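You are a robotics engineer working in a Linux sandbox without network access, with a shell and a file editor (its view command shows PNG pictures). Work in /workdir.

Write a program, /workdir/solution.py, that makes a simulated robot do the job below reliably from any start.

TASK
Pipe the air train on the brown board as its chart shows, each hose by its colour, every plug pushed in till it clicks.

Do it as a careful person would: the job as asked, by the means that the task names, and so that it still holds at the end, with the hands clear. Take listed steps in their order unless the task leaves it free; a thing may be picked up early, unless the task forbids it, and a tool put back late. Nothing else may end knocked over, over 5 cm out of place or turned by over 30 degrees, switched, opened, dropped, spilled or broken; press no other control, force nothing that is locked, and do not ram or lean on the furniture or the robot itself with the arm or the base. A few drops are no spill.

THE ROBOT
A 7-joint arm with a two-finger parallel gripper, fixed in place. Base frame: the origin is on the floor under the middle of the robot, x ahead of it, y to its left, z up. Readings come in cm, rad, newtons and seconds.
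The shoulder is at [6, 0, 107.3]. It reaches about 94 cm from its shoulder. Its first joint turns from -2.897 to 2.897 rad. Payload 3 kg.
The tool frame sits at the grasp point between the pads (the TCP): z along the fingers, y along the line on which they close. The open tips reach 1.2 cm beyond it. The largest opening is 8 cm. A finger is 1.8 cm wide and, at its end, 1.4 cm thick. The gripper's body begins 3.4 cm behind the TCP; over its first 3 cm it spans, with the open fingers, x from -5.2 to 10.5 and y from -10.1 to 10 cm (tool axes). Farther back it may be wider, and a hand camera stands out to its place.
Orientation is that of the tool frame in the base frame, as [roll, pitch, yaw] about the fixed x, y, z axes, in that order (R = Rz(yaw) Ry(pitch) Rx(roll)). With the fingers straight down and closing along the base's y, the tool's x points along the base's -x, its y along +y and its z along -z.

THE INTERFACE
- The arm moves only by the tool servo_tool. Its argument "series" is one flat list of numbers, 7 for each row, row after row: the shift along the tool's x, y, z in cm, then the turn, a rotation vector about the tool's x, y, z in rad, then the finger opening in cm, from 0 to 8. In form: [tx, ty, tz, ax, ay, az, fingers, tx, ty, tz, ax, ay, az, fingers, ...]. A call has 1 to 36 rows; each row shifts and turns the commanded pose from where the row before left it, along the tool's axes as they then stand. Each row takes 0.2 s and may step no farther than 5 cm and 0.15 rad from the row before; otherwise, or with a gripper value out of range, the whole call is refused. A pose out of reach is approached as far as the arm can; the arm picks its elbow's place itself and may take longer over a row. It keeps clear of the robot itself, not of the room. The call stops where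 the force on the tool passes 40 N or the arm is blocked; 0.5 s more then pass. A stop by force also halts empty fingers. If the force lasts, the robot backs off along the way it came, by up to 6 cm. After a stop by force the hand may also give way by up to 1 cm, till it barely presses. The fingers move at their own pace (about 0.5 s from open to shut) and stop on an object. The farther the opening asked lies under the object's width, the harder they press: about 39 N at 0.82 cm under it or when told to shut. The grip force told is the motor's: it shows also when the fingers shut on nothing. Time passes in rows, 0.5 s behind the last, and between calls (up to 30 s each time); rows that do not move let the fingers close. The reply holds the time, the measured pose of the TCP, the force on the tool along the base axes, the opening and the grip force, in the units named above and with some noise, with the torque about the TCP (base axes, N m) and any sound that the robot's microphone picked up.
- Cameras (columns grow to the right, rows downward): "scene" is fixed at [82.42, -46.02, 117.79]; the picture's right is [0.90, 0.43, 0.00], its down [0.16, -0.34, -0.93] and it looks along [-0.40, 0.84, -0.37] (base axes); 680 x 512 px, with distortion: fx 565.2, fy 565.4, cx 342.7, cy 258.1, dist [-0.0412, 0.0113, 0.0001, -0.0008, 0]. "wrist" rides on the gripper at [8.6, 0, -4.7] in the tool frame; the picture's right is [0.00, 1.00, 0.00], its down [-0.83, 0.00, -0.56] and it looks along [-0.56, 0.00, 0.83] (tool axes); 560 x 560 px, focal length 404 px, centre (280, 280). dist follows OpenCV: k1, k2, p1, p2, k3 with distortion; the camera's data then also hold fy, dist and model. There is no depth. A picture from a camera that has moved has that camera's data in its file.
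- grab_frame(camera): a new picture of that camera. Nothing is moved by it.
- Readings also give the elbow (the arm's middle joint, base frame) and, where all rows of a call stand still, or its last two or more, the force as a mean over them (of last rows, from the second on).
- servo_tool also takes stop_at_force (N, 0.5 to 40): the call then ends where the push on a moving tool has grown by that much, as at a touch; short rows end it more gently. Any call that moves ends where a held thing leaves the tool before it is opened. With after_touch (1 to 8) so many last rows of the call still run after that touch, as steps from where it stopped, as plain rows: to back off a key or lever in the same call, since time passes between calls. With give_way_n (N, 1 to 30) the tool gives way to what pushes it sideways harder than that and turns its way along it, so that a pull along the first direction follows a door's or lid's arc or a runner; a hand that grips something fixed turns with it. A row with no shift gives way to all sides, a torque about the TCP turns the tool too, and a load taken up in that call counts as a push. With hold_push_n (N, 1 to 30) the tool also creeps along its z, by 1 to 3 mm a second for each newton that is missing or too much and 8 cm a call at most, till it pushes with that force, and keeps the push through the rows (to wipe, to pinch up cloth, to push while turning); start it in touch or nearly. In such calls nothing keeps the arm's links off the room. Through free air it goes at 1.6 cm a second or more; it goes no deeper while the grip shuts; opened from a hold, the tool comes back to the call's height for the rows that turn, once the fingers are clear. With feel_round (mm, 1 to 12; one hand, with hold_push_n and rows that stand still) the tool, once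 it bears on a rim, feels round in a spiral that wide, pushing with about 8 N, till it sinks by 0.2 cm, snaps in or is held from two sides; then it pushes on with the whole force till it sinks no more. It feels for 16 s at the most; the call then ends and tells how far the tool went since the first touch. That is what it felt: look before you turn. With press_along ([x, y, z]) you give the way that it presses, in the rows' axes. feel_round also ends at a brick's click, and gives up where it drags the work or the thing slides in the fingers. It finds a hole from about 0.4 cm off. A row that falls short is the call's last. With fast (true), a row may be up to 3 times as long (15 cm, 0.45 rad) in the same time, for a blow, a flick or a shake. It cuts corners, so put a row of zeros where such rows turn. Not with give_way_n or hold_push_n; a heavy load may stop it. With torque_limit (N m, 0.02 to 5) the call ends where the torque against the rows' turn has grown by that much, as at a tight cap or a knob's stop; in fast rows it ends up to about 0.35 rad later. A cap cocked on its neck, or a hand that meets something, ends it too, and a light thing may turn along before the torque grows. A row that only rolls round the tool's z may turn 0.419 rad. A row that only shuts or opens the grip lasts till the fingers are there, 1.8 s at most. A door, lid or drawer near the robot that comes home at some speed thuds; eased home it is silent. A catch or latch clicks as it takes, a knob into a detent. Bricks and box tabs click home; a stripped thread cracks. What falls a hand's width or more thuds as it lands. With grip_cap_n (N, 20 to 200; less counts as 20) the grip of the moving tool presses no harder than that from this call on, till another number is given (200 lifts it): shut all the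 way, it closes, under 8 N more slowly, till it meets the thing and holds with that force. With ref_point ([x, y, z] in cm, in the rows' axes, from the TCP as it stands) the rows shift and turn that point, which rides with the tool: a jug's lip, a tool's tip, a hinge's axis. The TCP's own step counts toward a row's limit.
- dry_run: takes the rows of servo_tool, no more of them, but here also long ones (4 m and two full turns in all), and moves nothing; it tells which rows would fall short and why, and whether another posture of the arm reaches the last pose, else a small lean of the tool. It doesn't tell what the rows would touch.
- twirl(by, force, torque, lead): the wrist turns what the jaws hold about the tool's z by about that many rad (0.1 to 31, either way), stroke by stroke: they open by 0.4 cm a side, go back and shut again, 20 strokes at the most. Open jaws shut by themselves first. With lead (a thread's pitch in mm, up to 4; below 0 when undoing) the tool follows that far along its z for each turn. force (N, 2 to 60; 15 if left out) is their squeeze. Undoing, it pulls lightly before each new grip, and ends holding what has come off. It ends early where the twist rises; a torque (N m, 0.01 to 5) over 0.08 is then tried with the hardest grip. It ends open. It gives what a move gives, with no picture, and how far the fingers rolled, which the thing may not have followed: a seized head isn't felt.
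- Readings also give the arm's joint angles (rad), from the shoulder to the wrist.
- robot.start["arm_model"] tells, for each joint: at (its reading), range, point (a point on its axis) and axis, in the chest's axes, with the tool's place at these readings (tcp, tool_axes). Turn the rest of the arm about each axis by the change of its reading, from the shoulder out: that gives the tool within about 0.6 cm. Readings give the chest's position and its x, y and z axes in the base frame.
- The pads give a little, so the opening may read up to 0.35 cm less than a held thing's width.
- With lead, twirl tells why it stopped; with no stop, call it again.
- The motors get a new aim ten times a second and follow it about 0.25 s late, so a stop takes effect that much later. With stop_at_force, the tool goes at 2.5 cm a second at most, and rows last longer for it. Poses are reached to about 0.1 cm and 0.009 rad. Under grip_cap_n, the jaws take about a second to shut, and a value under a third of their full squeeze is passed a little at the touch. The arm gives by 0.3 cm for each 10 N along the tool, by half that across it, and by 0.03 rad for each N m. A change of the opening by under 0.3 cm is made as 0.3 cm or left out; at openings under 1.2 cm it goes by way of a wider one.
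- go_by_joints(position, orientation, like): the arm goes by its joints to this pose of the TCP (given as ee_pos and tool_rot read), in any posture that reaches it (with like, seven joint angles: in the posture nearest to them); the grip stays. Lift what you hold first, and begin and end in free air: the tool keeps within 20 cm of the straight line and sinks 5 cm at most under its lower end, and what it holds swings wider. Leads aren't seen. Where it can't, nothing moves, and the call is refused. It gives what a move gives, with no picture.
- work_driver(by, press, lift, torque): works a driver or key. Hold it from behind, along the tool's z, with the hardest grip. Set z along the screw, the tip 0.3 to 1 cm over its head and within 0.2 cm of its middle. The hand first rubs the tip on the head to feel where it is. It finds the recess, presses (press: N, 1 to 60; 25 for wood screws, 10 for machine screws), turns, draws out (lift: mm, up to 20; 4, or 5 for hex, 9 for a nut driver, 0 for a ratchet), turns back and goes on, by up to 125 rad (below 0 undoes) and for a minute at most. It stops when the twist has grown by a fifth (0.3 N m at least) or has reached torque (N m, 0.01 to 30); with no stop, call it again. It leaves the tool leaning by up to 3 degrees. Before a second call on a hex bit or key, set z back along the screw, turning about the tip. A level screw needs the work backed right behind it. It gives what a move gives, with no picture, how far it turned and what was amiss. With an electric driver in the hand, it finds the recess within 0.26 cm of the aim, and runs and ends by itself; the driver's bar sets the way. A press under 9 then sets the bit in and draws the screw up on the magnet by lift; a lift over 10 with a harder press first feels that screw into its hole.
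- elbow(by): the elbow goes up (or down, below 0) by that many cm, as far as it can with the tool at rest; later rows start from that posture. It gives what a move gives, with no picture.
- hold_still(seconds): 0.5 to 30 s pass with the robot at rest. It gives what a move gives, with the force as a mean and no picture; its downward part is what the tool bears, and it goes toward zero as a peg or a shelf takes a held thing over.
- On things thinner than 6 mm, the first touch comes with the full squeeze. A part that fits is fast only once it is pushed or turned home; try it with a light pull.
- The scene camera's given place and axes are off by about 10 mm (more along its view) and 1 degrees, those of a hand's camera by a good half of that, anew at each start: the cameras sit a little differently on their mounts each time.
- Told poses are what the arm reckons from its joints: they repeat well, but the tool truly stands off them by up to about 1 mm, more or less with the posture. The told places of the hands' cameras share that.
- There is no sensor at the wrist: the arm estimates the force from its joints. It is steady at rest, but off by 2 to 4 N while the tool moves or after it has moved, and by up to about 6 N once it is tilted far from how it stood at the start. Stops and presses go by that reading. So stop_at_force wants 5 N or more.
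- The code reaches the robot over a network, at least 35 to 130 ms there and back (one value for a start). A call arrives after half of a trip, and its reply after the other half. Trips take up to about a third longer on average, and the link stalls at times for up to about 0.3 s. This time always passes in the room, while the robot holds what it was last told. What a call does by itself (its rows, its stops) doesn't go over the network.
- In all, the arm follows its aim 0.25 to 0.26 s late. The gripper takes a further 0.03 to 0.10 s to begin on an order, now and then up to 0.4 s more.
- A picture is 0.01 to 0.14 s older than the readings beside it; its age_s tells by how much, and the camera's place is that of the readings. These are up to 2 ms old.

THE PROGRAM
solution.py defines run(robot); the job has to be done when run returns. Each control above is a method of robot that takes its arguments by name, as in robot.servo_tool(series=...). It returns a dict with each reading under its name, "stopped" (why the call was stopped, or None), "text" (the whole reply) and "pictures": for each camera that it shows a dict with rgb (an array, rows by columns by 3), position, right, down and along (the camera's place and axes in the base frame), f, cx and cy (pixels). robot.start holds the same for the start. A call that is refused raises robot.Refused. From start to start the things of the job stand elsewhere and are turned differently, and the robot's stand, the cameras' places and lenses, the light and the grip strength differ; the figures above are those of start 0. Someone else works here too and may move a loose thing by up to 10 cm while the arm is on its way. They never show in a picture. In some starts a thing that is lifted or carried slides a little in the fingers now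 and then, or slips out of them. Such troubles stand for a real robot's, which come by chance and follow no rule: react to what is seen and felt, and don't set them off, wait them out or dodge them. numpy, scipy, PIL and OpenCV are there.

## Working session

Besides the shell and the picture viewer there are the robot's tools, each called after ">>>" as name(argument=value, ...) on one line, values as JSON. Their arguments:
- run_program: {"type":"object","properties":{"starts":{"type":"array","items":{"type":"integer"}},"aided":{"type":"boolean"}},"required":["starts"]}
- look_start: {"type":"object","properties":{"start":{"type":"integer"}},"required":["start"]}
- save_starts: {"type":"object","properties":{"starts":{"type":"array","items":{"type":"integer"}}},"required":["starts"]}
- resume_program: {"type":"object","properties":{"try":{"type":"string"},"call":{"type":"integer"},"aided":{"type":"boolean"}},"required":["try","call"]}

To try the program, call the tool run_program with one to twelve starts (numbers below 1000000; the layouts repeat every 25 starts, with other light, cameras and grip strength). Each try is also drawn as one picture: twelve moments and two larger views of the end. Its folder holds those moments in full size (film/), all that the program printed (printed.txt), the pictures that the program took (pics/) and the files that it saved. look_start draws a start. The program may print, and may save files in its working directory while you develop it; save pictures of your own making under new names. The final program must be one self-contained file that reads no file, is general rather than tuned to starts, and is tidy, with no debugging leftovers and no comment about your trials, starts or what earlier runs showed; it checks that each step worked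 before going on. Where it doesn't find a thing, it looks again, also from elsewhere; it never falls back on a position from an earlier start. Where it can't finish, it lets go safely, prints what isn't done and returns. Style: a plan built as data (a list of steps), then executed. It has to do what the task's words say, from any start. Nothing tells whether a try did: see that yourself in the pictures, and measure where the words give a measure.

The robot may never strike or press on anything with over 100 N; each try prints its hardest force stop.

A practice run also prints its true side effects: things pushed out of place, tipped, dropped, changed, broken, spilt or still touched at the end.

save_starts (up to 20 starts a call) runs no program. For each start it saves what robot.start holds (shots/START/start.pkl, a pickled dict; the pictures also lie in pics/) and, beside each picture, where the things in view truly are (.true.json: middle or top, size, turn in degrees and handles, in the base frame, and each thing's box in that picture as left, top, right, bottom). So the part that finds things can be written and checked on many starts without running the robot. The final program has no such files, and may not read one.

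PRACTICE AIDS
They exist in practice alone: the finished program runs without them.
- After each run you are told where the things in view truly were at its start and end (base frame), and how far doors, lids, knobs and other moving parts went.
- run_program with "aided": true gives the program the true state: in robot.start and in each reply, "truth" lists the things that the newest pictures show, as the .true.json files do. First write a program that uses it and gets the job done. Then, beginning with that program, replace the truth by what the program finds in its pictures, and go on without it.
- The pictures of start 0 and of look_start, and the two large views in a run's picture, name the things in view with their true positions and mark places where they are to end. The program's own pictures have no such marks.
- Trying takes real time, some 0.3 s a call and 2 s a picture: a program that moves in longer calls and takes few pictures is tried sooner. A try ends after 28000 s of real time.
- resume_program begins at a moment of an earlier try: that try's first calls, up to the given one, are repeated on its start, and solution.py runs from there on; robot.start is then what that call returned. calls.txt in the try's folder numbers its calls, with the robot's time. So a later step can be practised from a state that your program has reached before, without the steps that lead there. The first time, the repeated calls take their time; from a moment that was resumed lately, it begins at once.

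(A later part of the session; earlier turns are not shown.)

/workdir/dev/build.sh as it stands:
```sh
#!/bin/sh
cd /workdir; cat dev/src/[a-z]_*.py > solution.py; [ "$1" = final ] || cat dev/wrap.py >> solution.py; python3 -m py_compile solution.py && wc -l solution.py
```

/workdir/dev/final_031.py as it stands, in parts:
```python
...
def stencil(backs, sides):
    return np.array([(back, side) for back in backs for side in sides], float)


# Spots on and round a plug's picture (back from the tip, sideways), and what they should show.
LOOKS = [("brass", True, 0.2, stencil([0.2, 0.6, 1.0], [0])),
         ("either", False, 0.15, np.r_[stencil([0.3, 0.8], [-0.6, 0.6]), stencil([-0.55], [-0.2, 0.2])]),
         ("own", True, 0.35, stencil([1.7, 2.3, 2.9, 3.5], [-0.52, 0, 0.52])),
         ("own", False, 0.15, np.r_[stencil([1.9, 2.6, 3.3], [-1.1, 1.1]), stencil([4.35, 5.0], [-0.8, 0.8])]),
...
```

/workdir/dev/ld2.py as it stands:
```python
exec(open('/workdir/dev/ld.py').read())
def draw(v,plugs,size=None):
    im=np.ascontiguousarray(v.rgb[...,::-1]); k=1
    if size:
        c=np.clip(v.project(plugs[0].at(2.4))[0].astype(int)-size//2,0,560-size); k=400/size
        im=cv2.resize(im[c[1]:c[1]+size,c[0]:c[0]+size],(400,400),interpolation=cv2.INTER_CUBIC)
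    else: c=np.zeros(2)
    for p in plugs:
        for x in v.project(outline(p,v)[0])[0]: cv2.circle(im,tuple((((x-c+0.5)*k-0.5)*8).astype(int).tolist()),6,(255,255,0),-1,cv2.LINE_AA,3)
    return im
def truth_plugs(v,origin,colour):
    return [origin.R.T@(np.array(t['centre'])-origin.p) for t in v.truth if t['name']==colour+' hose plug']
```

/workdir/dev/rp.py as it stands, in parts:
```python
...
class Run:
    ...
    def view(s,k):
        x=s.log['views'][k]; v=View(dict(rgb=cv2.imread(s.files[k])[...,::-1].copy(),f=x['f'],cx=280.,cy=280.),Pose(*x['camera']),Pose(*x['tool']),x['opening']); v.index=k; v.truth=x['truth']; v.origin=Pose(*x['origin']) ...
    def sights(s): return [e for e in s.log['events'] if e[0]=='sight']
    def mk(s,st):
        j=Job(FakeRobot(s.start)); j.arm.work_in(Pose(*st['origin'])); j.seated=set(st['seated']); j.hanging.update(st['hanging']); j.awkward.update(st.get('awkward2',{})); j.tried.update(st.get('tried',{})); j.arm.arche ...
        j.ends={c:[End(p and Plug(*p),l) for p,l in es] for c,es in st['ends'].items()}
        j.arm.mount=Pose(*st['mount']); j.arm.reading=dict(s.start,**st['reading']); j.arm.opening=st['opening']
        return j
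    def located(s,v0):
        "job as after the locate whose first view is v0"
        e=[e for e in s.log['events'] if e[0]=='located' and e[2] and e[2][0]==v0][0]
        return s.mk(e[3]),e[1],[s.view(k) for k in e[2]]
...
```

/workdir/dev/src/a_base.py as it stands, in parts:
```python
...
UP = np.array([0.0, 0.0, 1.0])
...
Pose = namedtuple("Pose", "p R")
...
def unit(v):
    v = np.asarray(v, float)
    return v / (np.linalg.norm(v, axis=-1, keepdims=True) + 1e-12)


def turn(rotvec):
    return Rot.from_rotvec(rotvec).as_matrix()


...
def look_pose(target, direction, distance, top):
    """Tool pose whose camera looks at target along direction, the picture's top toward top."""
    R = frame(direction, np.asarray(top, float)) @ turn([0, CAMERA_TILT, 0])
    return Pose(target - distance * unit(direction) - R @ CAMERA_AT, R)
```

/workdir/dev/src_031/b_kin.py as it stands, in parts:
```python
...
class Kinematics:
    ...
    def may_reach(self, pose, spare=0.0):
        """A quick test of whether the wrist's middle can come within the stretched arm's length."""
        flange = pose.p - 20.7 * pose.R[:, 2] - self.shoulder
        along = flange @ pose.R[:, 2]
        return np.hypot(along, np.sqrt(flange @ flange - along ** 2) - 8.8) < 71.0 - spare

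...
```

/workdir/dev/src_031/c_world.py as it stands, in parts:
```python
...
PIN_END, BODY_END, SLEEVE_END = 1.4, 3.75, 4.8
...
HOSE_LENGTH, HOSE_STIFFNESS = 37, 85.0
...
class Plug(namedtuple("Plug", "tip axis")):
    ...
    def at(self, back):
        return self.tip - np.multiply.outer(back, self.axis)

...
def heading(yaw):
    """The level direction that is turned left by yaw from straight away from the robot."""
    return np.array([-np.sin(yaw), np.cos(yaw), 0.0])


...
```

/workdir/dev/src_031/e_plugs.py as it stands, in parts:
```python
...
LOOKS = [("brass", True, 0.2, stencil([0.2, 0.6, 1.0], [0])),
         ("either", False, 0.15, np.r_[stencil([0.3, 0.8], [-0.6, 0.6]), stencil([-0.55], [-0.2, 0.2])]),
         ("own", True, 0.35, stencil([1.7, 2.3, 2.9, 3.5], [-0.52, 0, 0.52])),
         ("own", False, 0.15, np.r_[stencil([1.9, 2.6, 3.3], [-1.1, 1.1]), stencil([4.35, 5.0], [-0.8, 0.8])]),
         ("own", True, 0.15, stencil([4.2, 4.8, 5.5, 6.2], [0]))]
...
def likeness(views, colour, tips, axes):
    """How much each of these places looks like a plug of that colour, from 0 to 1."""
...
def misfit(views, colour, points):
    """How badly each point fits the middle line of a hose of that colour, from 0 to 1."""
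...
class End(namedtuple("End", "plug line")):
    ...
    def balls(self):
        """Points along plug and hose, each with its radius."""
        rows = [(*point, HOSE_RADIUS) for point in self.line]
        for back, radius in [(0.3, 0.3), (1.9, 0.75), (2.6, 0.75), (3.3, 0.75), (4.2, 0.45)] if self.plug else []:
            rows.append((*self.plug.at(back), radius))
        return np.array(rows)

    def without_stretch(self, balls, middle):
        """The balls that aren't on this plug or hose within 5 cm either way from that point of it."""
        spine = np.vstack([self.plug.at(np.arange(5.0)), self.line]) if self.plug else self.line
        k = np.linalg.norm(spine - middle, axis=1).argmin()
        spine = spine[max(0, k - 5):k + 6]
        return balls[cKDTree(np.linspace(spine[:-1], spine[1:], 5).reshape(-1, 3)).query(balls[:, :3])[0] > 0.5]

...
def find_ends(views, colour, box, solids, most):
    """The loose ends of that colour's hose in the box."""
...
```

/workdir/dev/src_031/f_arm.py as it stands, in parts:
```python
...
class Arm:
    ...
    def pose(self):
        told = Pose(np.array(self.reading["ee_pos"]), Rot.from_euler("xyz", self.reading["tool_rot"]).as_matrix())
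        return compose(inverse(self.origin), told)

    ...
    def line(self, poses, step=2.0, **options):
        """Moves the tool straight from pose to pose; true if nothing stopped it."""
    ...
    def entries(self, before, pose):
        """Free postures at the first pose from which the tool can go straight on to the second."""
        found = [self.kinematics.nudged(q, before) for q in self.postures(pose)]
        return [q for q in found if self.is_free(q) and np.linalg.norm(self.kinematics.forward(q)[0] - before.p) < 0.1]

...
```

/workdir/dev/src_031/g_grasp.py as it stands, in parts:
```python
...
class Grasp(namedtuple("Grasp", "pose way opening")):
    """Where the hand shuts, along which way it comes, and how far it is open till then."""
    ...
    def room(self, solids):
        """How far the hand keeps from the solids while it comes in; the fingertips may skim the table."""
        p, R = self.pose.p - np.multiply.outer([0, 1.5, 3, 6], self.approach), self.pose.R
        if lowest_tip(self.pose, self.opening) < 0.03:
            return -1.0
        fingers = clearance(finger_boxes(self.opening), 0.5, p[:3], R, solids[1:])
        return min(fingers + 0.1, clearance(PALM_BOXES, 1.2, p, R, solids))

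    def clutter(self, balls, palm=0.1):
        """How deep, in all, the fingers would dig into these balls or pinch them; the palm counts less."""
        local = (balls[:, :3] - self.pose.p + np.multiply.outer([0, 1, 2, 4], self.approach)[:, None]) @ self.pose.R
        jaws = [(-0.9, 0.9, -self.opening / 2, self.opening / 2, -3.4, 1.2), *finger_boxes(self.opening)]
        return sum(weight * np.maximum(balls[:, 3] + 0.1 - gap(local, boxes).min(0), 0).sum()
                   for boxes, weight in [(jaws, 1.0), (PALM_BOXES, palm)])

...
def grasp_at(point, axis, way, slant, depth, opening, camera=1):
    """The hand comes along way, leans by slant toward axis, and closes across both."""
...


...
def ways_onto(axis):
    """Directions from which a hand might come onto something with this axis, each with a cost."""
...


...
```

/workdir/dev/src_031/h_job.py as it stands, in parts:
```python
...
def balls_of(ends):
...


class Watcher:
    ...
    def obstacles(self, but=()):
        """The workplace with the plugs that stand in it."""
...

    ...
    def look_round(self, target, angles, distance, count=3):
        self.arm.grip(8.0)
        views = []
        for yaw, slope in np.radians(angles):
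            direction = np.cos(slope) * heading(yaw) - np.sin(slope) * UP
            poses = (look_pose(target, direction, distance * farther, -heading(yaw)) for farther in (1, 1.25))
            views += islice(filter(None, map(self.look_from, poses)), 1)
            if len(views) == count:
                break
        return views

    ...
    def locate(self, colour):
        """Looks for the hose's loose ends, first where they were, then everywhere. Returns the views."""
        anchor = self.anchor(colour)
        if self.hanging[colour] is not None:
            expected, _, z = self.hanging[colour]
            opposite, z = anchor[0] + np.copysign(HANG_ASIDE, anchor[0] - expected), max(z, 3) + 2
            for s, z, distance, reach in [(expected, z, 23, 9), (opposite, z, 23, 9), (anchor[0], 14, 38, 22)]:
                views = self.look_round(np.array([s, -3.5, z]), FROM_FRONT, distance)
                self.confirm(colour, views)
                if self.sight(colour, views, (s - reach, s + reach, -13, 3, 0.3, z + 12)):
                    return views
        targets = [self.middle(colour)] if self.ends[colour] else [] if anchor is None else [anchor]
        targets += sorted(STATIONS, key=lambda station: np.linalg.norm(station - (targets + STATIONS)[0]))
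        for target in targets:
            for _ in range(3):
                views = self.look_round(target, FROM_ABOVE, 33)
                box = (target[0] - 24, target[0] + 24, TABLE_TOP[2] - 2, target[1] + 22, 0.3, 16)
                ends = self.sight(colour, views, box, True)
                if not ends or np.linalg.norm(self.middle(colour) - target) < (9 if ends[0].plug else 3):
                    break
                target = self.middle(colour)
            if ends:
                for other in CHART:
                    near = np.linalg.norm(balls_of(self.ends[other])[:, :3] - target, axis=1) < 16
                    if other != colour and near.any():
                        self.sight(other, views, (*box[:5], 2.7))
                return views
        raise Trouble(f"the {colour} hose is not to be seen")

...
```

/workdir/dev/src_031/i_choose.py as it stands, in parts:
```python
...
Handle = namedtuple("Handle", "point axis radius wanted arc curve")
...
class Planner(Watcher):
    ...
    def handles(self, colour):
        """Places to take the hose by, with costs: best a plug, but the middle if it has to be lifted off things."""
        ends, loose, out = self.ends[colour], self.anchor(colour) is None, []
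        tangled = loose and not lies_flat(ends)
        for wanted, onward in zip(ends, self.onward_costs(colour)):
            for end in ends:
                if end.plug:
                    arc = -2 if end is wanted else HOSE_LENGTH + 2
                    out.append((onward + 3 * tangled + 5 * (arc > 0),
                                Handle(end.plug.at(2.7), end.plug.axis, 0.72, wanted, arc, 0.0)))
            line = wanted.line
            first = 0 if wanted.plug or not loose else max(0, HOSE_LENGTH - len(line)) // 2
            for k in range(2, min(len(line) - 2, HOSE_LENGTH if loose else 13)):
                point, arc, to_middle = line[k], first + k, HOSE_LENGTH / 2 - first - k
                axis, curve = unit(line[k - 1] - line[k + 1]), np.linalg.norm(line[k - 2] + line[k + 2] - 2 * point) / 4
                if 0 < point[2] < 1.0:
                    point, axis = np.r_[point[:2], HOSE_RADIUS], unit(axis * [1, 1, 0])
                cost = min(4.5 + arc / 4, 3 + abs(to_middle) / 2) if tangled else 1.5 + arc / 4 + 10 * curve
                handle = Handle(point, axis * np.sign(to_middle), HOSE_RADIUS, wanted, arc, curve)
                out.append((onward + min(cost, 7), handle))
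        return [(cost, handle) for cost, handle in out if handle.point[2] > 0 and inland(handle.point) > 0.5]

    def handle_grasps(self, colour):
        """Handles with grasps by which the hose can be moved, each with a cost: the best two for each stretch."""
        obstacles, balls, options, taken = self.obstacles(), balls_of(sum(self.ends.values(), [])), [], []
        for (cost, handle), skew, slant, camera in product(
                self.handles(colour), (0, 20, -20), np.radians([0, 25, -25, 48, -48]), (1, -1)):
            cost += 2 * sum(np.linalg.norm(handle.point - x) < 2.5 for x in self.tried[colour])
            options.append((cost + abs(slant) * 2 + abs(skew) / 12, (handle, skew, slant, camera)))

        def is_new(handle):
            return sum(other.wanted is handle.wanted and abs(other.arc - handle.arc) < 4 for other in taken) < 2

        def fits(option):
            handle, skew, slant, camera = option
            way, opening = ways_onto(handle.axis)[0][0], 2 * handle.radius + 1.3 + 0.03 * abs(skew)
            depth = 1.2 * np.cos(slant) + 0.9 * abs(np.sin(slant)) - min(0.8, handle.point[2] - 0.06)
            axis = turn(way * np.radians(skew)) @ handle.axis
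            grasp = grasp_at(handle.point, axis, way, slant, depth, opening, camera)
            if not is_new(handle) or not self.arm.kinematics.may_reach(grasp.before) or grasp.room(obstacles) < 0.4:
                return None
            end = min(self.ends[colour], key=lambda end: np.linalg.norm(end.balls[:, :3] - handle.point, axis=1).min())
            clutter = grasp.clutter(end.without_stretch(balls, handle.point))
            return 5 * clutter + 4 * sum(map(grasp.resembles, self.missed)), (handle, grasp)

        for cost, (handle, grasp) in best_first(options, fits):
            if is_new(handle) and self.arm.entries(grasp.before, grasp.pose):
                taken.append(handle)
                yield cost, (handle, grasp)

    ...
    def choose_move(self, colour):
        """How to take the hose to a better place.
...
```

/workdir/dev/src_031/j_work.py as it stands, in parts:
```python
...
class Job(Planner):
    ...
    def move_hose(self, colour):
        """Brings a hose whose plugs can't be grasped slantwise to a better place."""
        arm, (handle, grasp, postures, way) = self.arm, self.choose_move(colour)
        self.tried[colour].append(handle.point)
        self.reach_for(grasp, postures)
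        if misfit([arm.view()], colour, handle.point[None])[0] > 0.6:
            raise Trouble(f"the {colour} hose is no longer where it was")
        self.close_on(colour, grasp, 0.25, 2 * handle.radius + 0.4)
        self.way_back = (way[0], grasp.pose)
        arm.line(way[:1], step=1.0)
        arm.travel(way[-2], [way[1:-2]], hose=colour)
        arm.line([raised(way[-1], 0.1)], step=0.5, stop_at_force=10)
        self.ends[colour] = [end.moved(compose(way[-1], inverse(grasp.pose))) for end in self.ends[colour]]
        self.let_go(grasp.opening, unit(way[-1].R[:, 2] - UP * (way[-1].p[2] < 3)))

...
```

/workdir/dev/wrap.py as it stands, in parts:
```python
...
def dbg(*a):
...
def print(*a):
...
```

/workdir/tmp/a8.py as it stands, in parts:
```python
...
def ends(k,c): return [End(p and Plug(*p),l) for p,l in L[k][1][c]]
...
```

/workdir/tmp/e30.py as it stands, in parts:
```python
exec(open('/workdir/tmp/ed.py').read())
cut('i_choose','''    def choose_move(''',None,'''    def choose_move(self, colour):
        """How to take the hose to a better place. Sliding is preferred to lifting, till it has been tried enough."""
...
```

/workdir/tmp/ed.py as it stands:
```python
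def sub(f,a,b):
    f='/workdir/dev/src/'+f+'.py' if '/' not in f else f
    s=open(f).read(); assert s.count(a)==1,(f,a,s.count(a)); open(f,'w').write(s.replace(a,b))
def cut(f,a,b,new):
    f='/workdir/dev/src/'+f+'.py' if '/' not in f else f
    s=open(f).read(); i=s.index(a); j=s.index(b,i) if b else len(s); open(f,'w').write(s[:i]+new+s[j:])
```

```bash
cd /workdir; cat > tmp/t1.py <<'E'
exec(open('/workdir/dev/rp.py').read())
np.set_printoptions(precision=1,suppress=True,linewidth=200)
for run,v0 in [('032_start22',63),('029_start60',164),('032_start24',126)]:
    j,c,vs=Run(run).located(v0); obst=j.obstacles(); balls=balls_of(sum(j.ends.values(),[])); res=[]
    for ei,end in enumerate(j.ends[c]):
        H=[('body',end.plug.at(2.7),end.plug.axis,0.72)]+[(k,np.r_[end.line[k][:2],0.32] if end.line[k][2]<1 else end.line[k],unit(end.line[k-1]-end.line[k+1]),0.32) for k in (1,2,3,4,5,7,9,11)]
        for (name,pt,ax,r),skew,slant,camera,off in product(H,(0,20,-20),(0,25,-25,48,-48),(1,-1),(0,2.7,-2.7)):
            way=ways_onto(ax)[0][0]; op=min(8,2*r+1.3+0.03*abs(skew)+2*abs(off)); sl=np.radians(slant)
            depth = 1.2 * np.cos(sl) + 0.9 * abs(np.sin(sl)) - min(0.8, pt[2] - 0.06)
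            a=turn(way*np.radians(skew))@ax
            g=grasp_at(pt+off*unit(np.cross(a,UP)),a,way,sl,depth,op,camera)
            if not j.arm.kinematics.may_reach(g.before) or (room:=g.room(obst))<0.4: continue
            res.append((g.clutter(end.without_stretch(balls,pt)),ei,name,skew,slant,camera,off,room,g))
    res.sort(key=lambda r:r[0]+0.001*abs(r[3])+0.001*abs(r[4])+0.02*abs(r[6])); print(run,len(res)); n={}
    for r in res:
        if n.get(r[2],0)<2 and j.arm.entries(r[-1].before,r[-1].pose): n[r[2]]=n.get(r[2],0)+1; print('  %.2f'%r[0],r[1:7],'%.1f'%r[7],end='')
    print()
E
python tmp/t1.py
cat > tmp/t5.py <<'E'
# clutter of chosen handles against the outcome
exec(open('/workdir/dev/rp.py').read())
import re
np.set_printoptions(precision=1,suppress=True,linewidth=200)
out=[]
for d in sorted(glob.glob('/workdir/runs/02[6789]_*')+glob.glob('/workdir/runs/03[02]_*')):
    L=open(d+'/dbg.txt').read().split('\n'); R=None
    for i,l in enumerate(L):
        if ' MOVE' not in l: continue
        m=re.search(r'located (\w+) \[(\d+)',[x for x in L[:i] if 'located' in x][-1]); R=R or Run(d)
        e=[e for e in R.log['events'] if e[0]=='located' and e[2] and e[2][0]==int(m.group(2))][0]; j=R.mk(e[3]); c=e[1]
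        k=int(m.group(2))+len(e[2]); 
        if k>=len(R.log['views']): continue
        v=R.log['views'][k]; pt=np.array(re.search(r'arc \S+ \[([^]]*)\]',l).group(1).split(),float)
        tool=Pose(*v['tool']); g=Grasp(Pose(tool.p-6*UP,tool.R),-UP,v['opening'])
        if np.linalg.norm(g.pose.p-pt)>2 or v['opening']>5: continue
        nxt=[x for x in L[i+1:] if 'located' in x or '>>' in x][:1]
        end=min(j.ends[c],key=lambda end:np.linalg.norm(end.balls[:,:3]-pt,axis=1).min())
        out.append((round(g.clutter(end.without_stretch(balls_of(sum(j.ends.values(),[])),pt)),2),'P' if re.search(r'arc (-2|39)',l) else 'h','SHORT' if nxt and 'short' in nxt[0] else ''))
print(' '.join('%.2f%s%s'%x for x in sorted(out)))
E
python tmp/t5.py
```

```text
032_start22 2
  1.81 (1, 'body', -20, -48, -1, 0) 0.6  1.81 (1, 'body', -20, -48, -1, -2.7) 0.6
029_start60 6
  2.31 (1, 'body', -20, -48, -1, 0) 0.5  2.47 (1, 'body', -20, -25, 1, 0) 0.8
032_start24 149
  0.70 (0, 'body', -20, 0, 1, -2.7) 2.0  0.70 (0, 'body', -20, 0, -1, -2.7) 0.7  0.77 (0, 3, 20, -48, -1, 0) 0.5  0.94 (0, 3, 0, -48, -1, 0) 0.8  0.99 (0, 2, 20, -48, -1, 0) 0.6  1.02 (0, 4, 0, -48, -1, 0) 0.5  0.97 (0, 4, 0, -48, -1, -2.7) 0.5  0.96 (0, 2, 20, -48, -1, -2.7) 0.6  1.42 (0, 1, 20, -48, -1, 0) 1.1  1.50 (0, 1, 20, -48, -1, -2.7) 1.1  3.56 (1, 5, -20, -48, -1, -2.7) 0.4  3.84 (1, 5, -20, -48, -1, 0) 0.4
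0.00P 0.00P 0.00P 0.00P 0.00P 0.00P 0.00P 0.00P 0.00P 0.00P 0.00P 0.00P 0.00P 0.00P 0.00P 0.00P 0.00P 0.00P 0.00P 0.00P 0.00P 0.00P 0.00P 0.00P 0.00P 0.00P 0.00P 0.00P 0.00P 0.00P 0.00P 0.00P 0.00P 0.00P 0.00P 0.00P 0.00P 0.00P 0.00P 0.00P 0.00P 0.00P 0.00PSHORT 0.00h 0.00h 0.00h 0.00h 0.00h 0.00h 0.00h 0.00h 0.00h 0.00h 0.00h 0.00h 0.00h 0.00h 0.00h 0.00h 0.00h 0.00h 0.00h 0.00h 0.00h 0.00h 0.00h 0.00h 0.00h 0.02P 0.02h 0.06h 0.07h 0.20P 0.20P 0.24h 0.28PSHORT 0.31h 0.52h 0.58PSHORT 0.80PSHORT 1.01P 1.10h 1.11PSHORT 1.13PSHORT 1.16PSHORT 1.17PSHORT 1.22PSHORT 1.25P 1.46PSHORT 1.48PSHORT 1.49PSHORT 1.57PSHORT 1.57PSHORT 1.57PSHORT 1.62PSHORT 1.64PSHORT 1.64PSHORT 1.65PSHORT 1.66PSHORT 1.99PSHORT 2.38PSHORT 2.41PSHORT 2.46PSHORT 2.47PSHORT 2.49PSHORT 2.51PSHORT 2.91PSHORT 3.72PSHORT 3.73PSHORT
```

```bash
cd /workdir; cat > tmp/e1.py <<'E'
exec(open('/workdir/tmp/ed.py').read())
sub('i_choose','''            for end in ends:
                if end.plug:
                    arc = -2 if end is wanted else HOSE_LENGTH + 2
                    out.append((onward + 3 * tangled + 5 * (arc > 0),
                                Handle(end.plug.at(2.7), end.plug.axis, 0.72, wanted, arc, 0.0)))
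''','''            for end, (back, cost) in product(ends, [(2.7, 0), (1.5, 1.5), (0.7, 3)]):
                if end.plug:
                    arc = back - SLEEVE_END if end is wanted else HOSE_LENGTH + SLEEVE_END - back
                    out.append((onward + cost + 3 * tangled + 5 * (arc > 0),
                                Handle(end.plug.at(back), end.plug.axis, 0.72, wanted, arc, 0.0)))
''')
sub('i_choose','''self.handles(colour), (0, 20, -20), np.radians''','''self.handles(colour), (0, 20, -20, 35, -35, 50, -50), np.radians''')
sub('i_choose','''(cost + abs(slant) * 2 + abs(skew) / 12, (handle''','''(cost + abs(slant) * 2 + (skew / 16) ** 2, (handle''')
sub('i_choose','''return 5 * clutter + 4 *''','''return 25 * clutter + 4 *''')
sub('h_job','''for farther in (1, 1.25))''','''for farther in (1, 1.25, 0.85))''')
sub('h_job','''            poses = (look_pose(target, direction, distance * farther, -heading(yaw)) for farther in (1, 1.25, 0.85))
''','''            poses = (look_pose(target, direction, distance * scale, -heading(yaw)) for scale in (1, 1.25, 0.85))
''')
sub('h_job','''[(expected, z, 23, 9), (opposite, z, 23, 9),''','''[(expected, z, 27, 9), (opposite, z, 27, 9),''')
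E
python tmp/e1.py; dev/build.sh; awk 'length>120{print FILENAME": "FNR}' dev/src/*; cat > tmp/s6.py <<'E'
exec(open('/workdir/dev/rp.py').read())
import sys,time,re
np.set_printoptions(precision=1,suppress=True,linewidth=200)
cases=[('032_start22',63),('029_start60',152),('032_start24',126),('032_start24',138),('030_start104',45),('030_start106',35),('030_start106',75),('030_start114',80),('030_start110',40),('030_start108',63)]
for run,v0 in cases[int(sys.argv[1])::2]:
    j,c,vs=Run(run).located(v0); t=time.time(); j.tried[c]=[]
    try: r=j.choose_move(c)
    except Trouble as e: print(run,v0,e); continue
    end=min(j.ends[c],key=lambda end:np.linalg.norm(end.balls[:,:3]-r[0].point,axis=1).min())
    print(run[4:],v0,c,'want',r[0].wanted.plug.at(2.4)[:2],'arc %.1f'%r[0].arc,r[0].point[:2],'skew %.0f'%np.degrees(np.arcsin(r[0].axis@r[1].pose.R[:,1])),'clut %.2f'%r[1].clutter(end.without_stretch(balls_of(sum(j.ends.values(),[])),r[0].point)),'z',r[1].pose.R[:,2],'by',r[3][-1].p-r[1].pose.p,'turn %.0f'%np.degrees(Rot.from_matrix(r[3][-1].R@r[1].pose.R.T).as_rotvec()[2]),'top %.0f'%max(x.p[2] for x in r[3]),'%.0fs'%(time.time()-t))
E
(python tmp/s6.py 0 > tmp/o0.txt 2>&1 & python tmp/s6.py 1 > tmp/o1.txt 2>&1; wait); cat tmp/o0.txt tmp/o1.txt | cut -c1-210
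```

```text
1983 solution.py
start22 63 blue want [45.6 -1.4] arc -4.1 [45.5 -3.1] skew -35 clut 0.00 z [-0.4  0.6 -0.7] by [ 10.  -11.3   0. ] turn 18 top 6 4s
start24 126 blue want [45.5 -9.8] arc -4.1 [ 45.8 -11.5] skew -0 clut 0.00 z [ 0.  -0.1 -1. ] by [ 6.3 -4.7  0. ] turn 12 top 6 5s
start104 45 green want [ 65.2 -13.3] arc -4.1 [ 66.3 -14.6] skew 20 clut 0.00 z [ 0.1 -0.1 -1. ] by [4.1 3.5 0. ] turn 12 top 6 4s
start106 75 blue want [ 53.7 -12.9] arc 2.0 [ 50.3 -10.4] skew 0 clut 0.00 z [ 0.  0. -1.] by [-3.5  1.4  0.8] turn -135 top 35 6s
start110 40 yellow want [ 24.7 -10.4] arc -2.1 [ 24.9 -10.2] skew 20 clut 0.00 z [ 0.3  0.4 -0.8] by [17.4 -4.8  0.2] turn 140 top 35 6s
start60 152 blue want [44.7 -4.8] arc -4.1 [44.2 -6.4] skew 35 clut 0.58 z [-0. -0. -1.] by [13.9 -7.5  0. ] turn 30 top 5 7s
start24 138 blue want [44.2 -9.9] arc -3.3 [ 44.3 -10.8] skew 20 clut 0.00 z [-0.  0. -1.] by [ 7.2 -4.9  0. ] turn 18 top 5 5s
start106 35 yellow want [ 38.8 -10.5] arc -2.1 [ 39.1 -10.6] skew -0 clut 0.00 z [-0.4  0.1 -0.9] by [ 2.7  1.5 -0. ] turn -6 top 6 3s
start114 80 blue want [ 46.6 -12. ] arc -3.3 [ 45.9 -12.6] skew -0 clut 0.00 z [-0.1 -0.1 -1. ] by [ 5.9 -4.3 -0. ] turn 24 top 5 2s
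start108 63 blue want [ 37.7 -16.7] arc 2.0 [ 40.6 -13.1] skew 0 clut 0.00 z [ 0.  0. -1.] by [17.6  6.  -0. ] turn 84 top 5 3s
```

```bash
cd /workdir; cat > tmp/e1.py <<'E'
exec(open('/workdir/tmp/ed.py').read())
sub('i_choose','''(0, 20, -20, 35, -35, 50, -50)''','''(0, 20, -20, 35, -35)''')
sub('j_work','''        if misfit([arm.view()], colour, handle.point[None])[0] > 0.6:
''','''        if misfit([arm.view()], colour, handle.point - np.outer([0, 1.5], handle.axis)).min() > 0.6:
''')
E
python tmp/e1.py; dev/build.sh; cat > tmp/g2.py <<'E'
exec(open('/workdir/dev/rp.py').read())
import sys,time
np.set_printoptions(precision=2,suppress=True,linewidth=200)
A=list(LOOKS); sp=A[1][3]
B=[A[0],('own',False,0.1,sp),('either',False,0.05,sp),*A[2:]]
out=[]
runs=(sorted(glob.glob('runs/03[02]_*'))+sorted(glob.glob('runs/028_*')))[int(sys.argv[1])::2]
for d in runs:
    R=Run(d)
    for e in R.sights():
        if e[1] in ('yellow','black') or e[3][2]!=-13 or len(e[2])<2: continue
        j=R.mk(e[4]); vs=[R.view(k) for k in e[2]]
        T=[[t for t in truth_plugs(v,v.origin,e[1]) if abs(t[1])>0.5] for v in vs]; T=[t[0] for t in T if t]
        if not T or np.ptp(T,axis=0).max()>0.15 or not 14<T[0][0]<34: continue
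        r=[]
        for L in (A,B):
            LOOKS[:]=L; ends=find_ends(vs,e[1],e[3],j.obstacles(),1)
            r+=[np.linalg.norm(ends[0].plug.at(2.4)-T[0]),likeness(vs,e[1],*ends[0].plug)[0]] if ends else [9,0]
        out.append(r)
        if max(r[0],r[2])>0.3: print(d,e[2][0],e[1],T[0],np.array(r),flush=True)
print(len(out),np.mean(np.minimum(out,1),0))
E
(python tmp/g2.py 0 > tmp/o0.txt 2>&1 & python tmp/g2.py 1 > tmp/o1.txt 2>&1; wait); cat tmp/o0.txt tmp/o1.txt | cut -c1-210
```

```text
1983 solution.py
runs/030_start111 29 red [28.57 -6.02  2.71] [0.48 0.85 0.47 0.91]
runs/030_start111 33 red [25.32 -6.16  2.41] [0.53 0.89 0.53 0.94]
runs/032_start21 88 blue [21.18 -2.26 11.18] [9 0 9 0]
runs/032_start24 24 red [28.95 -3.57  6.61] [1.13 0.71 0.05 0.81]
runs/032_start24 28 red [28.95 -3.57  6.61] [0.39 0.76 0.09 0.81]
runs/028_start27 70 blue [30.48 -4.09  7.24] [9 0 9 0]
runs/028_start27 73 blue [30.48 -4.09  7.24] [9 0 9 0]
runs/028_start37 62 blue [28.22  0.54 15.46] [9 0 9 0]
runs/028_start37 65 blue [28.22  0.54 15.46] [9 0 9 0]
runs/028_start37 68 blue [28.22  0.54 15.46] [0.34 0.83 0.34 0.86]
31 [0.33 0.71 0.29 0.73]
23 [0.13 0.87 0.13 0.88]
```

```bash
cd /workdir; cat > tmp/e1.py <<'E'
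exec(open('/workdir/tmp/ed.py').read())
sub('e_plugs','''LOOKS = [("brass", True, 0.2, stencil([0.2, 0.6, 1.0], [0])),
         ("either", False, 0.15, np.r_[stencil([0.3, 0.8], [-0.6, 0.6]), stencil([-0.55], [-0.2, 0.2])]),
''','''ROUND_PIN = np.r_[stencil([0.3, 0.8], [-0.6, 0.6]), stencil([-0.55], [-0.2, 0.2])]
LOOKS = [("brass", True, 0.2, stencil([0.2, 0.6, 1.0], [0])),
         ("own", False, 0.1, ROUND_PIN),
         ("either", False, 0.05, ROUND_PIN),
''')
E
python tmp/e1.py; dev/build.sh
```

```text
1985 solution.py
```

>>> run_program(starts=[24,22,47,72,49,46], aided=true)

```text
start 24: the program ran to its end; ended at 717 s after 511 calls; force stops 0; side effects: none; picture: runs/035_start24/film.png
truly, at the start (base frame, cm): blue air hose middle [74.8, 20.3, 74.6]; blue hose plug middle [67.4, 11.3, 75.3], turned 41.0 degrees; blue hose plug middle [66.8, 13.6, 74.9], turned 30.0 degrees; red air hose middle [36.2, 43.9, 74.4]; red hose plug middle [44.6, 35.4, 74.7], turned 16.0 degrees; red hose plug middle [40.0, 33.6, 74.7], turned 20.0 degrees; yellow air hose middle [61.1, 14.8, 74.4]; yellow hose plug middle [52.0, 22.0, 74.7], turned -144.0 degrees; yellow hose plug middle [55.9, 24.9, 74.7], turned -156.0 degrees; green air hose middle [81.7, 9.8, 74.4]; green hose plug middle [78.2, -1.8, 74.7], turned -39.0 degrees; green hose plug middle [74.7, 1.7, 74.7], turned -29.0 degrees; black air hose middle [30.3, 65.7, 76.9]; black hose plug middle [17.3, 64.8, 74.7], turned -55.0 degrees
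truly, at the end (base frame, cm): blue air hose middle [47.3, 46.9, 96.2]; blue hose plug middle [42.3, 50.5, 84.6], turned -141.0 degrees; blue hose plug middle [51.0, 41.8, 86.1], turned -141.0 degrees; red air hose middle [53.6, 40.9, 94.5]; red hose plug middle [45.0, 47.8, 84.6], turned -11.0 degrees; red hose plug middle [60.5, 32.3, 86.1], turned -2.0 degrees; yellow air hose middle [59.0, 35.1, 95.9]; yellow hose plug middle [63.2, 29.6, 86.1], turned 92.0 degrees; yellow hose plug middle [54.5, 38.3, 84.1], turned 100.0 degrees; green air hose middle [62.6, 31.0, 94.8]; green hose plug middle [67.9, 24.9, 84.1], turned 97.0 degrees; green hose plug middle [57.1, 35.6, 84.1], turned 87.0 degrees; black air hose middle [42.1, 52.9, 92.4]; black hose plug middle [48.3, 44.4, 86.1], turned 27.0 degrees
all nine plugs are in

start 22: the program ran to its end; ended at 851 s after 601 calls; force stops 0; side effects: none; picture: runs/035_start22/film.png
truly, at the start (base frame, cm): blue air hose middle [73.7, 26.3, 74.4]; blue hose plug middle [66.4, 17.2, 74.7], turned -55.0 degrees; blue hose plug middle [65.3, 19.5, 74.7], turned -46.0 degrees; red air hose middle [21.5, 48.3, 74.4]; red hose plug middle [30.3, 40.3, 74.7], turned 30.0 degrees; red hose plug middle [26.0, 38.1, 74.7], turned 29.0 degrees; yellow air hose middle [43.2, 25.1, 74.4]; yellow hose plug middle [32.3, 29.6, 74.7], turned -131.0 degrees; yellow hose plug middle [35.6, 33.2, 74.7], turned -132.0 degrees; green air hose middle [73.4, 13.9, 74.4]; green hose plug middle [70.5, 2.4, 74.7], turned -31.0 degrees; green hose plug middle [66.5, 5.2, 74.7], turned -36.0 degrees; black air hose middle [22.3, 63.9, 76.9]; black hose plug middle [10.2, 58.9, 74.7], turned -52.0 degrees
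truly, at the end (base frame, cm): blue air hose middle [39.5, 47.5, 96.2]; blue hose plug middle [43.9, 41.7, 86.2], turned 97.0 degrees; blue hose plug middle [35.2, 50.5, 84.6], turned 65.0 degrees; red air hose middle [47.4, 41.3, 94.3]; red hose plug middle [38.0, 47.8, 84.6], turned -37.0 degrees; red hose plug middle [53.5, 32.3, 86.2], turned -38.0 degrees; yellow air hose middle [51.4, 35.2, 95.9]; yellow hose plug middle [56.1, 29.6, 86.1], turned 95.0 degrees; yellow hose plug middle [47.4, 38.3, 84.2], turned 96.0 degrees; green air hose middle [55.7, 32.0, 94.1]; green hose plug middle [60.9, 24.9, 84.1], turned 96.0 degrees; green hose plug middle [50.0, 35.6, 84.1], turned 69.0 degrees; black air hose middle [34.0, 52.8, 92.7]; black hose plug middle [41.3, 44.4, 86.1], turned 45.0 degrees
pipe the red hose: the open hand stopped short of its grasp | all nine plugs are in

start 47: the program ran to its end; ended at 728 s after 530 calls; force stops 0; side effects: none; picture: runs/035_start47/film.png
truly, at the start (base frame, cm): blue air hose middle [73.7, 26.3, 74.4]; blue hose plug middle [66.4, 17.2, 74.7], turned -55.0 degrees; blue hose plug middle [65.3, 19.5, 74.7], turned -46.0 degrees; red air hose middle [21.5, 48.3, 74.4]; red hose plug middle [30.3, 40.3, 74.7], turned 30.0 degrees; red hose plug middle [26.0, 38.1, 74.7], turned 29.0 degrees; yellow air hose middle [43.2, 25.1, 74.4]; yellow hose plug middle [32.3, 29.6, 74.7], turned -131.0 degrees; yellow hose plug middle [35.6, 33.2, 74.7], turned -132.0 degrees; green air hose middle [73.4, 13.9, 74.4]; green hose plug middle [70.5, 2.4, 74.7], turned -31.0 degrees; green hose plug middle [66.5, 5.2, 74.7], turned -36.0 degrees; black air hose middle [22.3, 63.9, 76.9];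 black hose plug middle [10.2, 58.9, 74.7], turned -52.0 degrees
truly, at the end (base frame, cm): blue air hose middle [39.1, 47.2, 96.2]; blue hose plug middle [43.9, 41.8, 86.2], turned 95.0 degrees; blue hose plug middle [35.2, 50.5, 84.6], turned 92.0 degrees; red air hose middle [47.3, 41.0, 94.4]; red hose plug middle [38.0, 47.8, 84.6], turned -13.0 degrees; red hose plug middle [53.5, 32.3, 86.2], turned -7.0 degrees; yellow air hose middle [51.3, 35.1, 96.0]; yellow hose plug middle [56.1, 29.6, 86.1], turned 93.0 degrees; yellow hose plug middle [47.4, 38.3, 84.2], turned 89.0 degrees; green air hose middle [55.6, 31.6, 94.2]; green hose plug middle [60.9, 24.8, 84.1], turned 94.0 degrees; green hose plug middle [50.0, 35.6, 84.1], turned 77.0 degrees; black air hose middle [33.7, 52.5, 92.8]; black hose plug middle [41.3, 44.5, 86.1], turned 47.0 degrees
all nine plugs are in

start 72: the program ran to its end; ended at 740 s after 540 calls; force stops 0; side effects: none; picture: runs/035_start72/film.png
truly, at the start (base frame, cm): blue air hose middle [73.7, 26.3, 74.4]; blue hose plug middle [66.4, 17.2, 74.7], turned -55.0 degrees; blue hose plug middle [65.3, 19.5, 74.7], turned -46.0 degrees; red air hose middle [21.5, 48.3, 74.4]; red hose plug middle [30.3, 40.3, 74.7], turned 30.0 degrees; red hose plug middle [26.0, 38.1, 74.7], turned 29.0 degrees; yellow air hose middle [43.2, 25.1, 74.4]; yellow hose plug middle [32.3, 29.6, 74.7], turned -131.0 degrees; yellow hose plug middle [35.6, 33.2, 74.7], turned -132.0 degrees; green air hose middle [73.4, 13.9, 74.4]; green hose plug middle [70.5, 2.4, 74.7], turned -31.0 degrees; green hose plug middle [66.5, 5.2, 74.7], turned -36.0 degrees; black air hose middle [22.3, 63.9, 76.9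]; black hose plug middle [10.2, 58.9, 74.7], turned -52.0 degrees
truly, at the end (base frame, cm): blue air hose middle [39.4, 47.4, 96.2]; blue hose plug middle [43.9, 41.7, 86.2], turned 97.0 degrees; blue hose plug middle [35.2, 50.5, 84.6], turned 65.0 degrees; red air hose middle [47.4, 41.1, 94.2]; red hose plug middle [38.0, 47.8, 84.6], turned -12.0 degrees; red hose plug middle [53.5, 32.3, 86.2], turned -4.0 degrees; yellow air hose middle [51.3, 35.1, 95.9]; yellow hose plug middle [56.1, 29.6, 86.1], turned 94.0 degrees; yellow hose plug middle [47.4, 38.3, 84.2], turned 98.0 degrees; green air hose middle [55.6, 30.9, 94.3]; green hose plug middle [60.9, 24.9, 84.1], turned 94.0 degrees; green hose plug middle [50.0, 35.6, 84.2], turned 75.0 degrees; black air hose middle [33.9, 52.7, 92.8]; black hose plug middle [41.3, 44.4, 86.1], turned 46.0 degrees
all nine plugs are in

start 49: the program ran to its end; ended at 772 s after 533 calls; force stops 0; side effects: none; picture: runs/035_start49/film.png
truly, at the start (base frame, cm): blue air hose middle [74.8, 20.3, 74.6]; blue hose plug middle [67.4, 11.3, 75.3], turned 41.0 degrees; blue hose plug middle [66.8, 13.6, 74.9], turned 30.0 degrees; red air hose middle [36.2, 43.9, 74.4]; red hose plug middle [44.6, 35.4, 74.7], turned 16.0 degrees; red hose plug middle [40.0, 33.6, 74.7], turned 20.0 degrees; yellow air hose middle [61.1, 14.8, 74.4]; yellow hose plug middle [52.0, 22.0, 74.7], turned -144.0 degrees; yellow hose plug middle [55.9, 24.9, 74.7], turned -156.0 degrees; green air hose middle [81.7, 9.8, 74.4]; green hose plug middle [78.2, -1.8, 74.7], turned -39.0 degrees; green hose plug middle [74.7, 1.7, 74.7], turned -29.0 degrees; black air hose middle [30.3, 65.7, 76.9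]; black hose plug middle [17.3, 64.8, 74.7], turned -55.0 degrees
truly, at the end (base frame, cm): blue air hose middle [47.4, 46.9, 96.2]; blue hose plug middle [42.3, 50.5, 84.6], turned -145.0 degrees; blue hose plug middle [51.0, 41.7, 86.1], turned -153.0 degrees; red air hose middle [53.6, 40.9, 94.5]; red hose plug middle [45.0, 47.8, 84.6], turned -13.0 degrees; red hose plug middle [60.5, 32.3, 86.1], turned -5.0 degrees; yellow air hose middle [59.1, 35.2, 95.9]; yellow hose plug middle [63.2, 29.6, 86.1], turned 92.0 degrees; yellow hose plug middle [54.5, 38.3, 84.1], turned 95.0 degrees; green air hose middle [62.7, 31.0, 94.8]; green hose plug middle [67.9, 24.8, 84.1], turned 96.0 degrees; green hose plug middle [57.1, 35.6, 84.1], turned 88.0 degrees; black air hose middle [42.3, 52.9, 92.3]; black hose plug middle [48.3, 44.4, 86.1], turned 26.0 degrees
all nine plugs are in

start 46: the program ran to its end; ended at 932 s after 673 calls; force stops 0; side effects: none; picture: runs/035_start46/film.png
truly, at the start (base frame, cm): blue air hose middle [67.1, -36.4, 74.4]; blue hose plug middle [55.6, -38.0, 74.7], turned -101.0 degrees; blue hose plug middle [56.3, -36.1, 74.7], turned -87.0 degrees; red air hose middle [58.8, 14.2, 74.4]; red hose plug middle [60.4, 2.4, 74.7], turned -10.0 degrees; red hose plug middle [55.6, 3.5, 74.7], turned -12.0 degrees; yellow air hose middle [60.1, -26.5, 74.4]; yellow hose plug middle [55.5, -15.5, 74.7], turned 179.0 degrees; yellow hose plug middle [60.4, -15.5, 74.7], turned -174.0 degrees; green air hose middle [71.4, -43.7, 74.4]; green hose plug middle [62.1, -51.0, 74.7], turned -71.0 degrees; green hose plug middle [60.7, -46.4, 74.7], turned -71.0 degrees; black air hose middle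 [70.5, 31.0, 77.0]; black hose plug middle [58.6, 39.6, 74.7], turned -108.0 degrees
truly, at the end (base frame, cm): blue air hose middle [71.3, 6.1, 96.1]; blue hose plug middle [70.6, -1.6, 86.2], turned 116.0 degrees; blue hose plug middle [70.6, 10.8, 84.6], turned 31.0 degrees; red air hose middle [72.3, -4.3, 94.9]; red hose plug middle [70.6, -15.0, 86.2], turned -35.0 degrees; red hose plug middle [70.6, 6.9, 84.6], turned -50.0 degrees; yellow air hose middle [71.0, -11.5, 96.0]; yellow hose plug middle [70.6, -18.8, 86.1], turned 47.0 degrees; yellow hose plug middle [70.6, -6.5, 84.2], turned 45.0 degrees; green air hose middle [70.5, -17.8, 94.2]; green hose plug middle [70.6, -25.5, 84.1], turned 52.0 degrees; green hose plug middle [70.6, -10.2, 84.2], turned 12.0 degrees; black air hose middle [70.4, 13.6, 93.0]; black hose plug middle [70.6, 2.2, 86.1], turned -1.0 degrees
pipe the blue hose: the blue plug doesn't sit right in the fingers | all nine plugs are in
```

```bash
cd /workdir && dev/build.sh final && python tmp/lint.py; wc -l solution.py; cp solution.py dev/final_036.py; cp -r dev/src dev/src_036
```

```text
1894 solution.py
1894 solution.py
```

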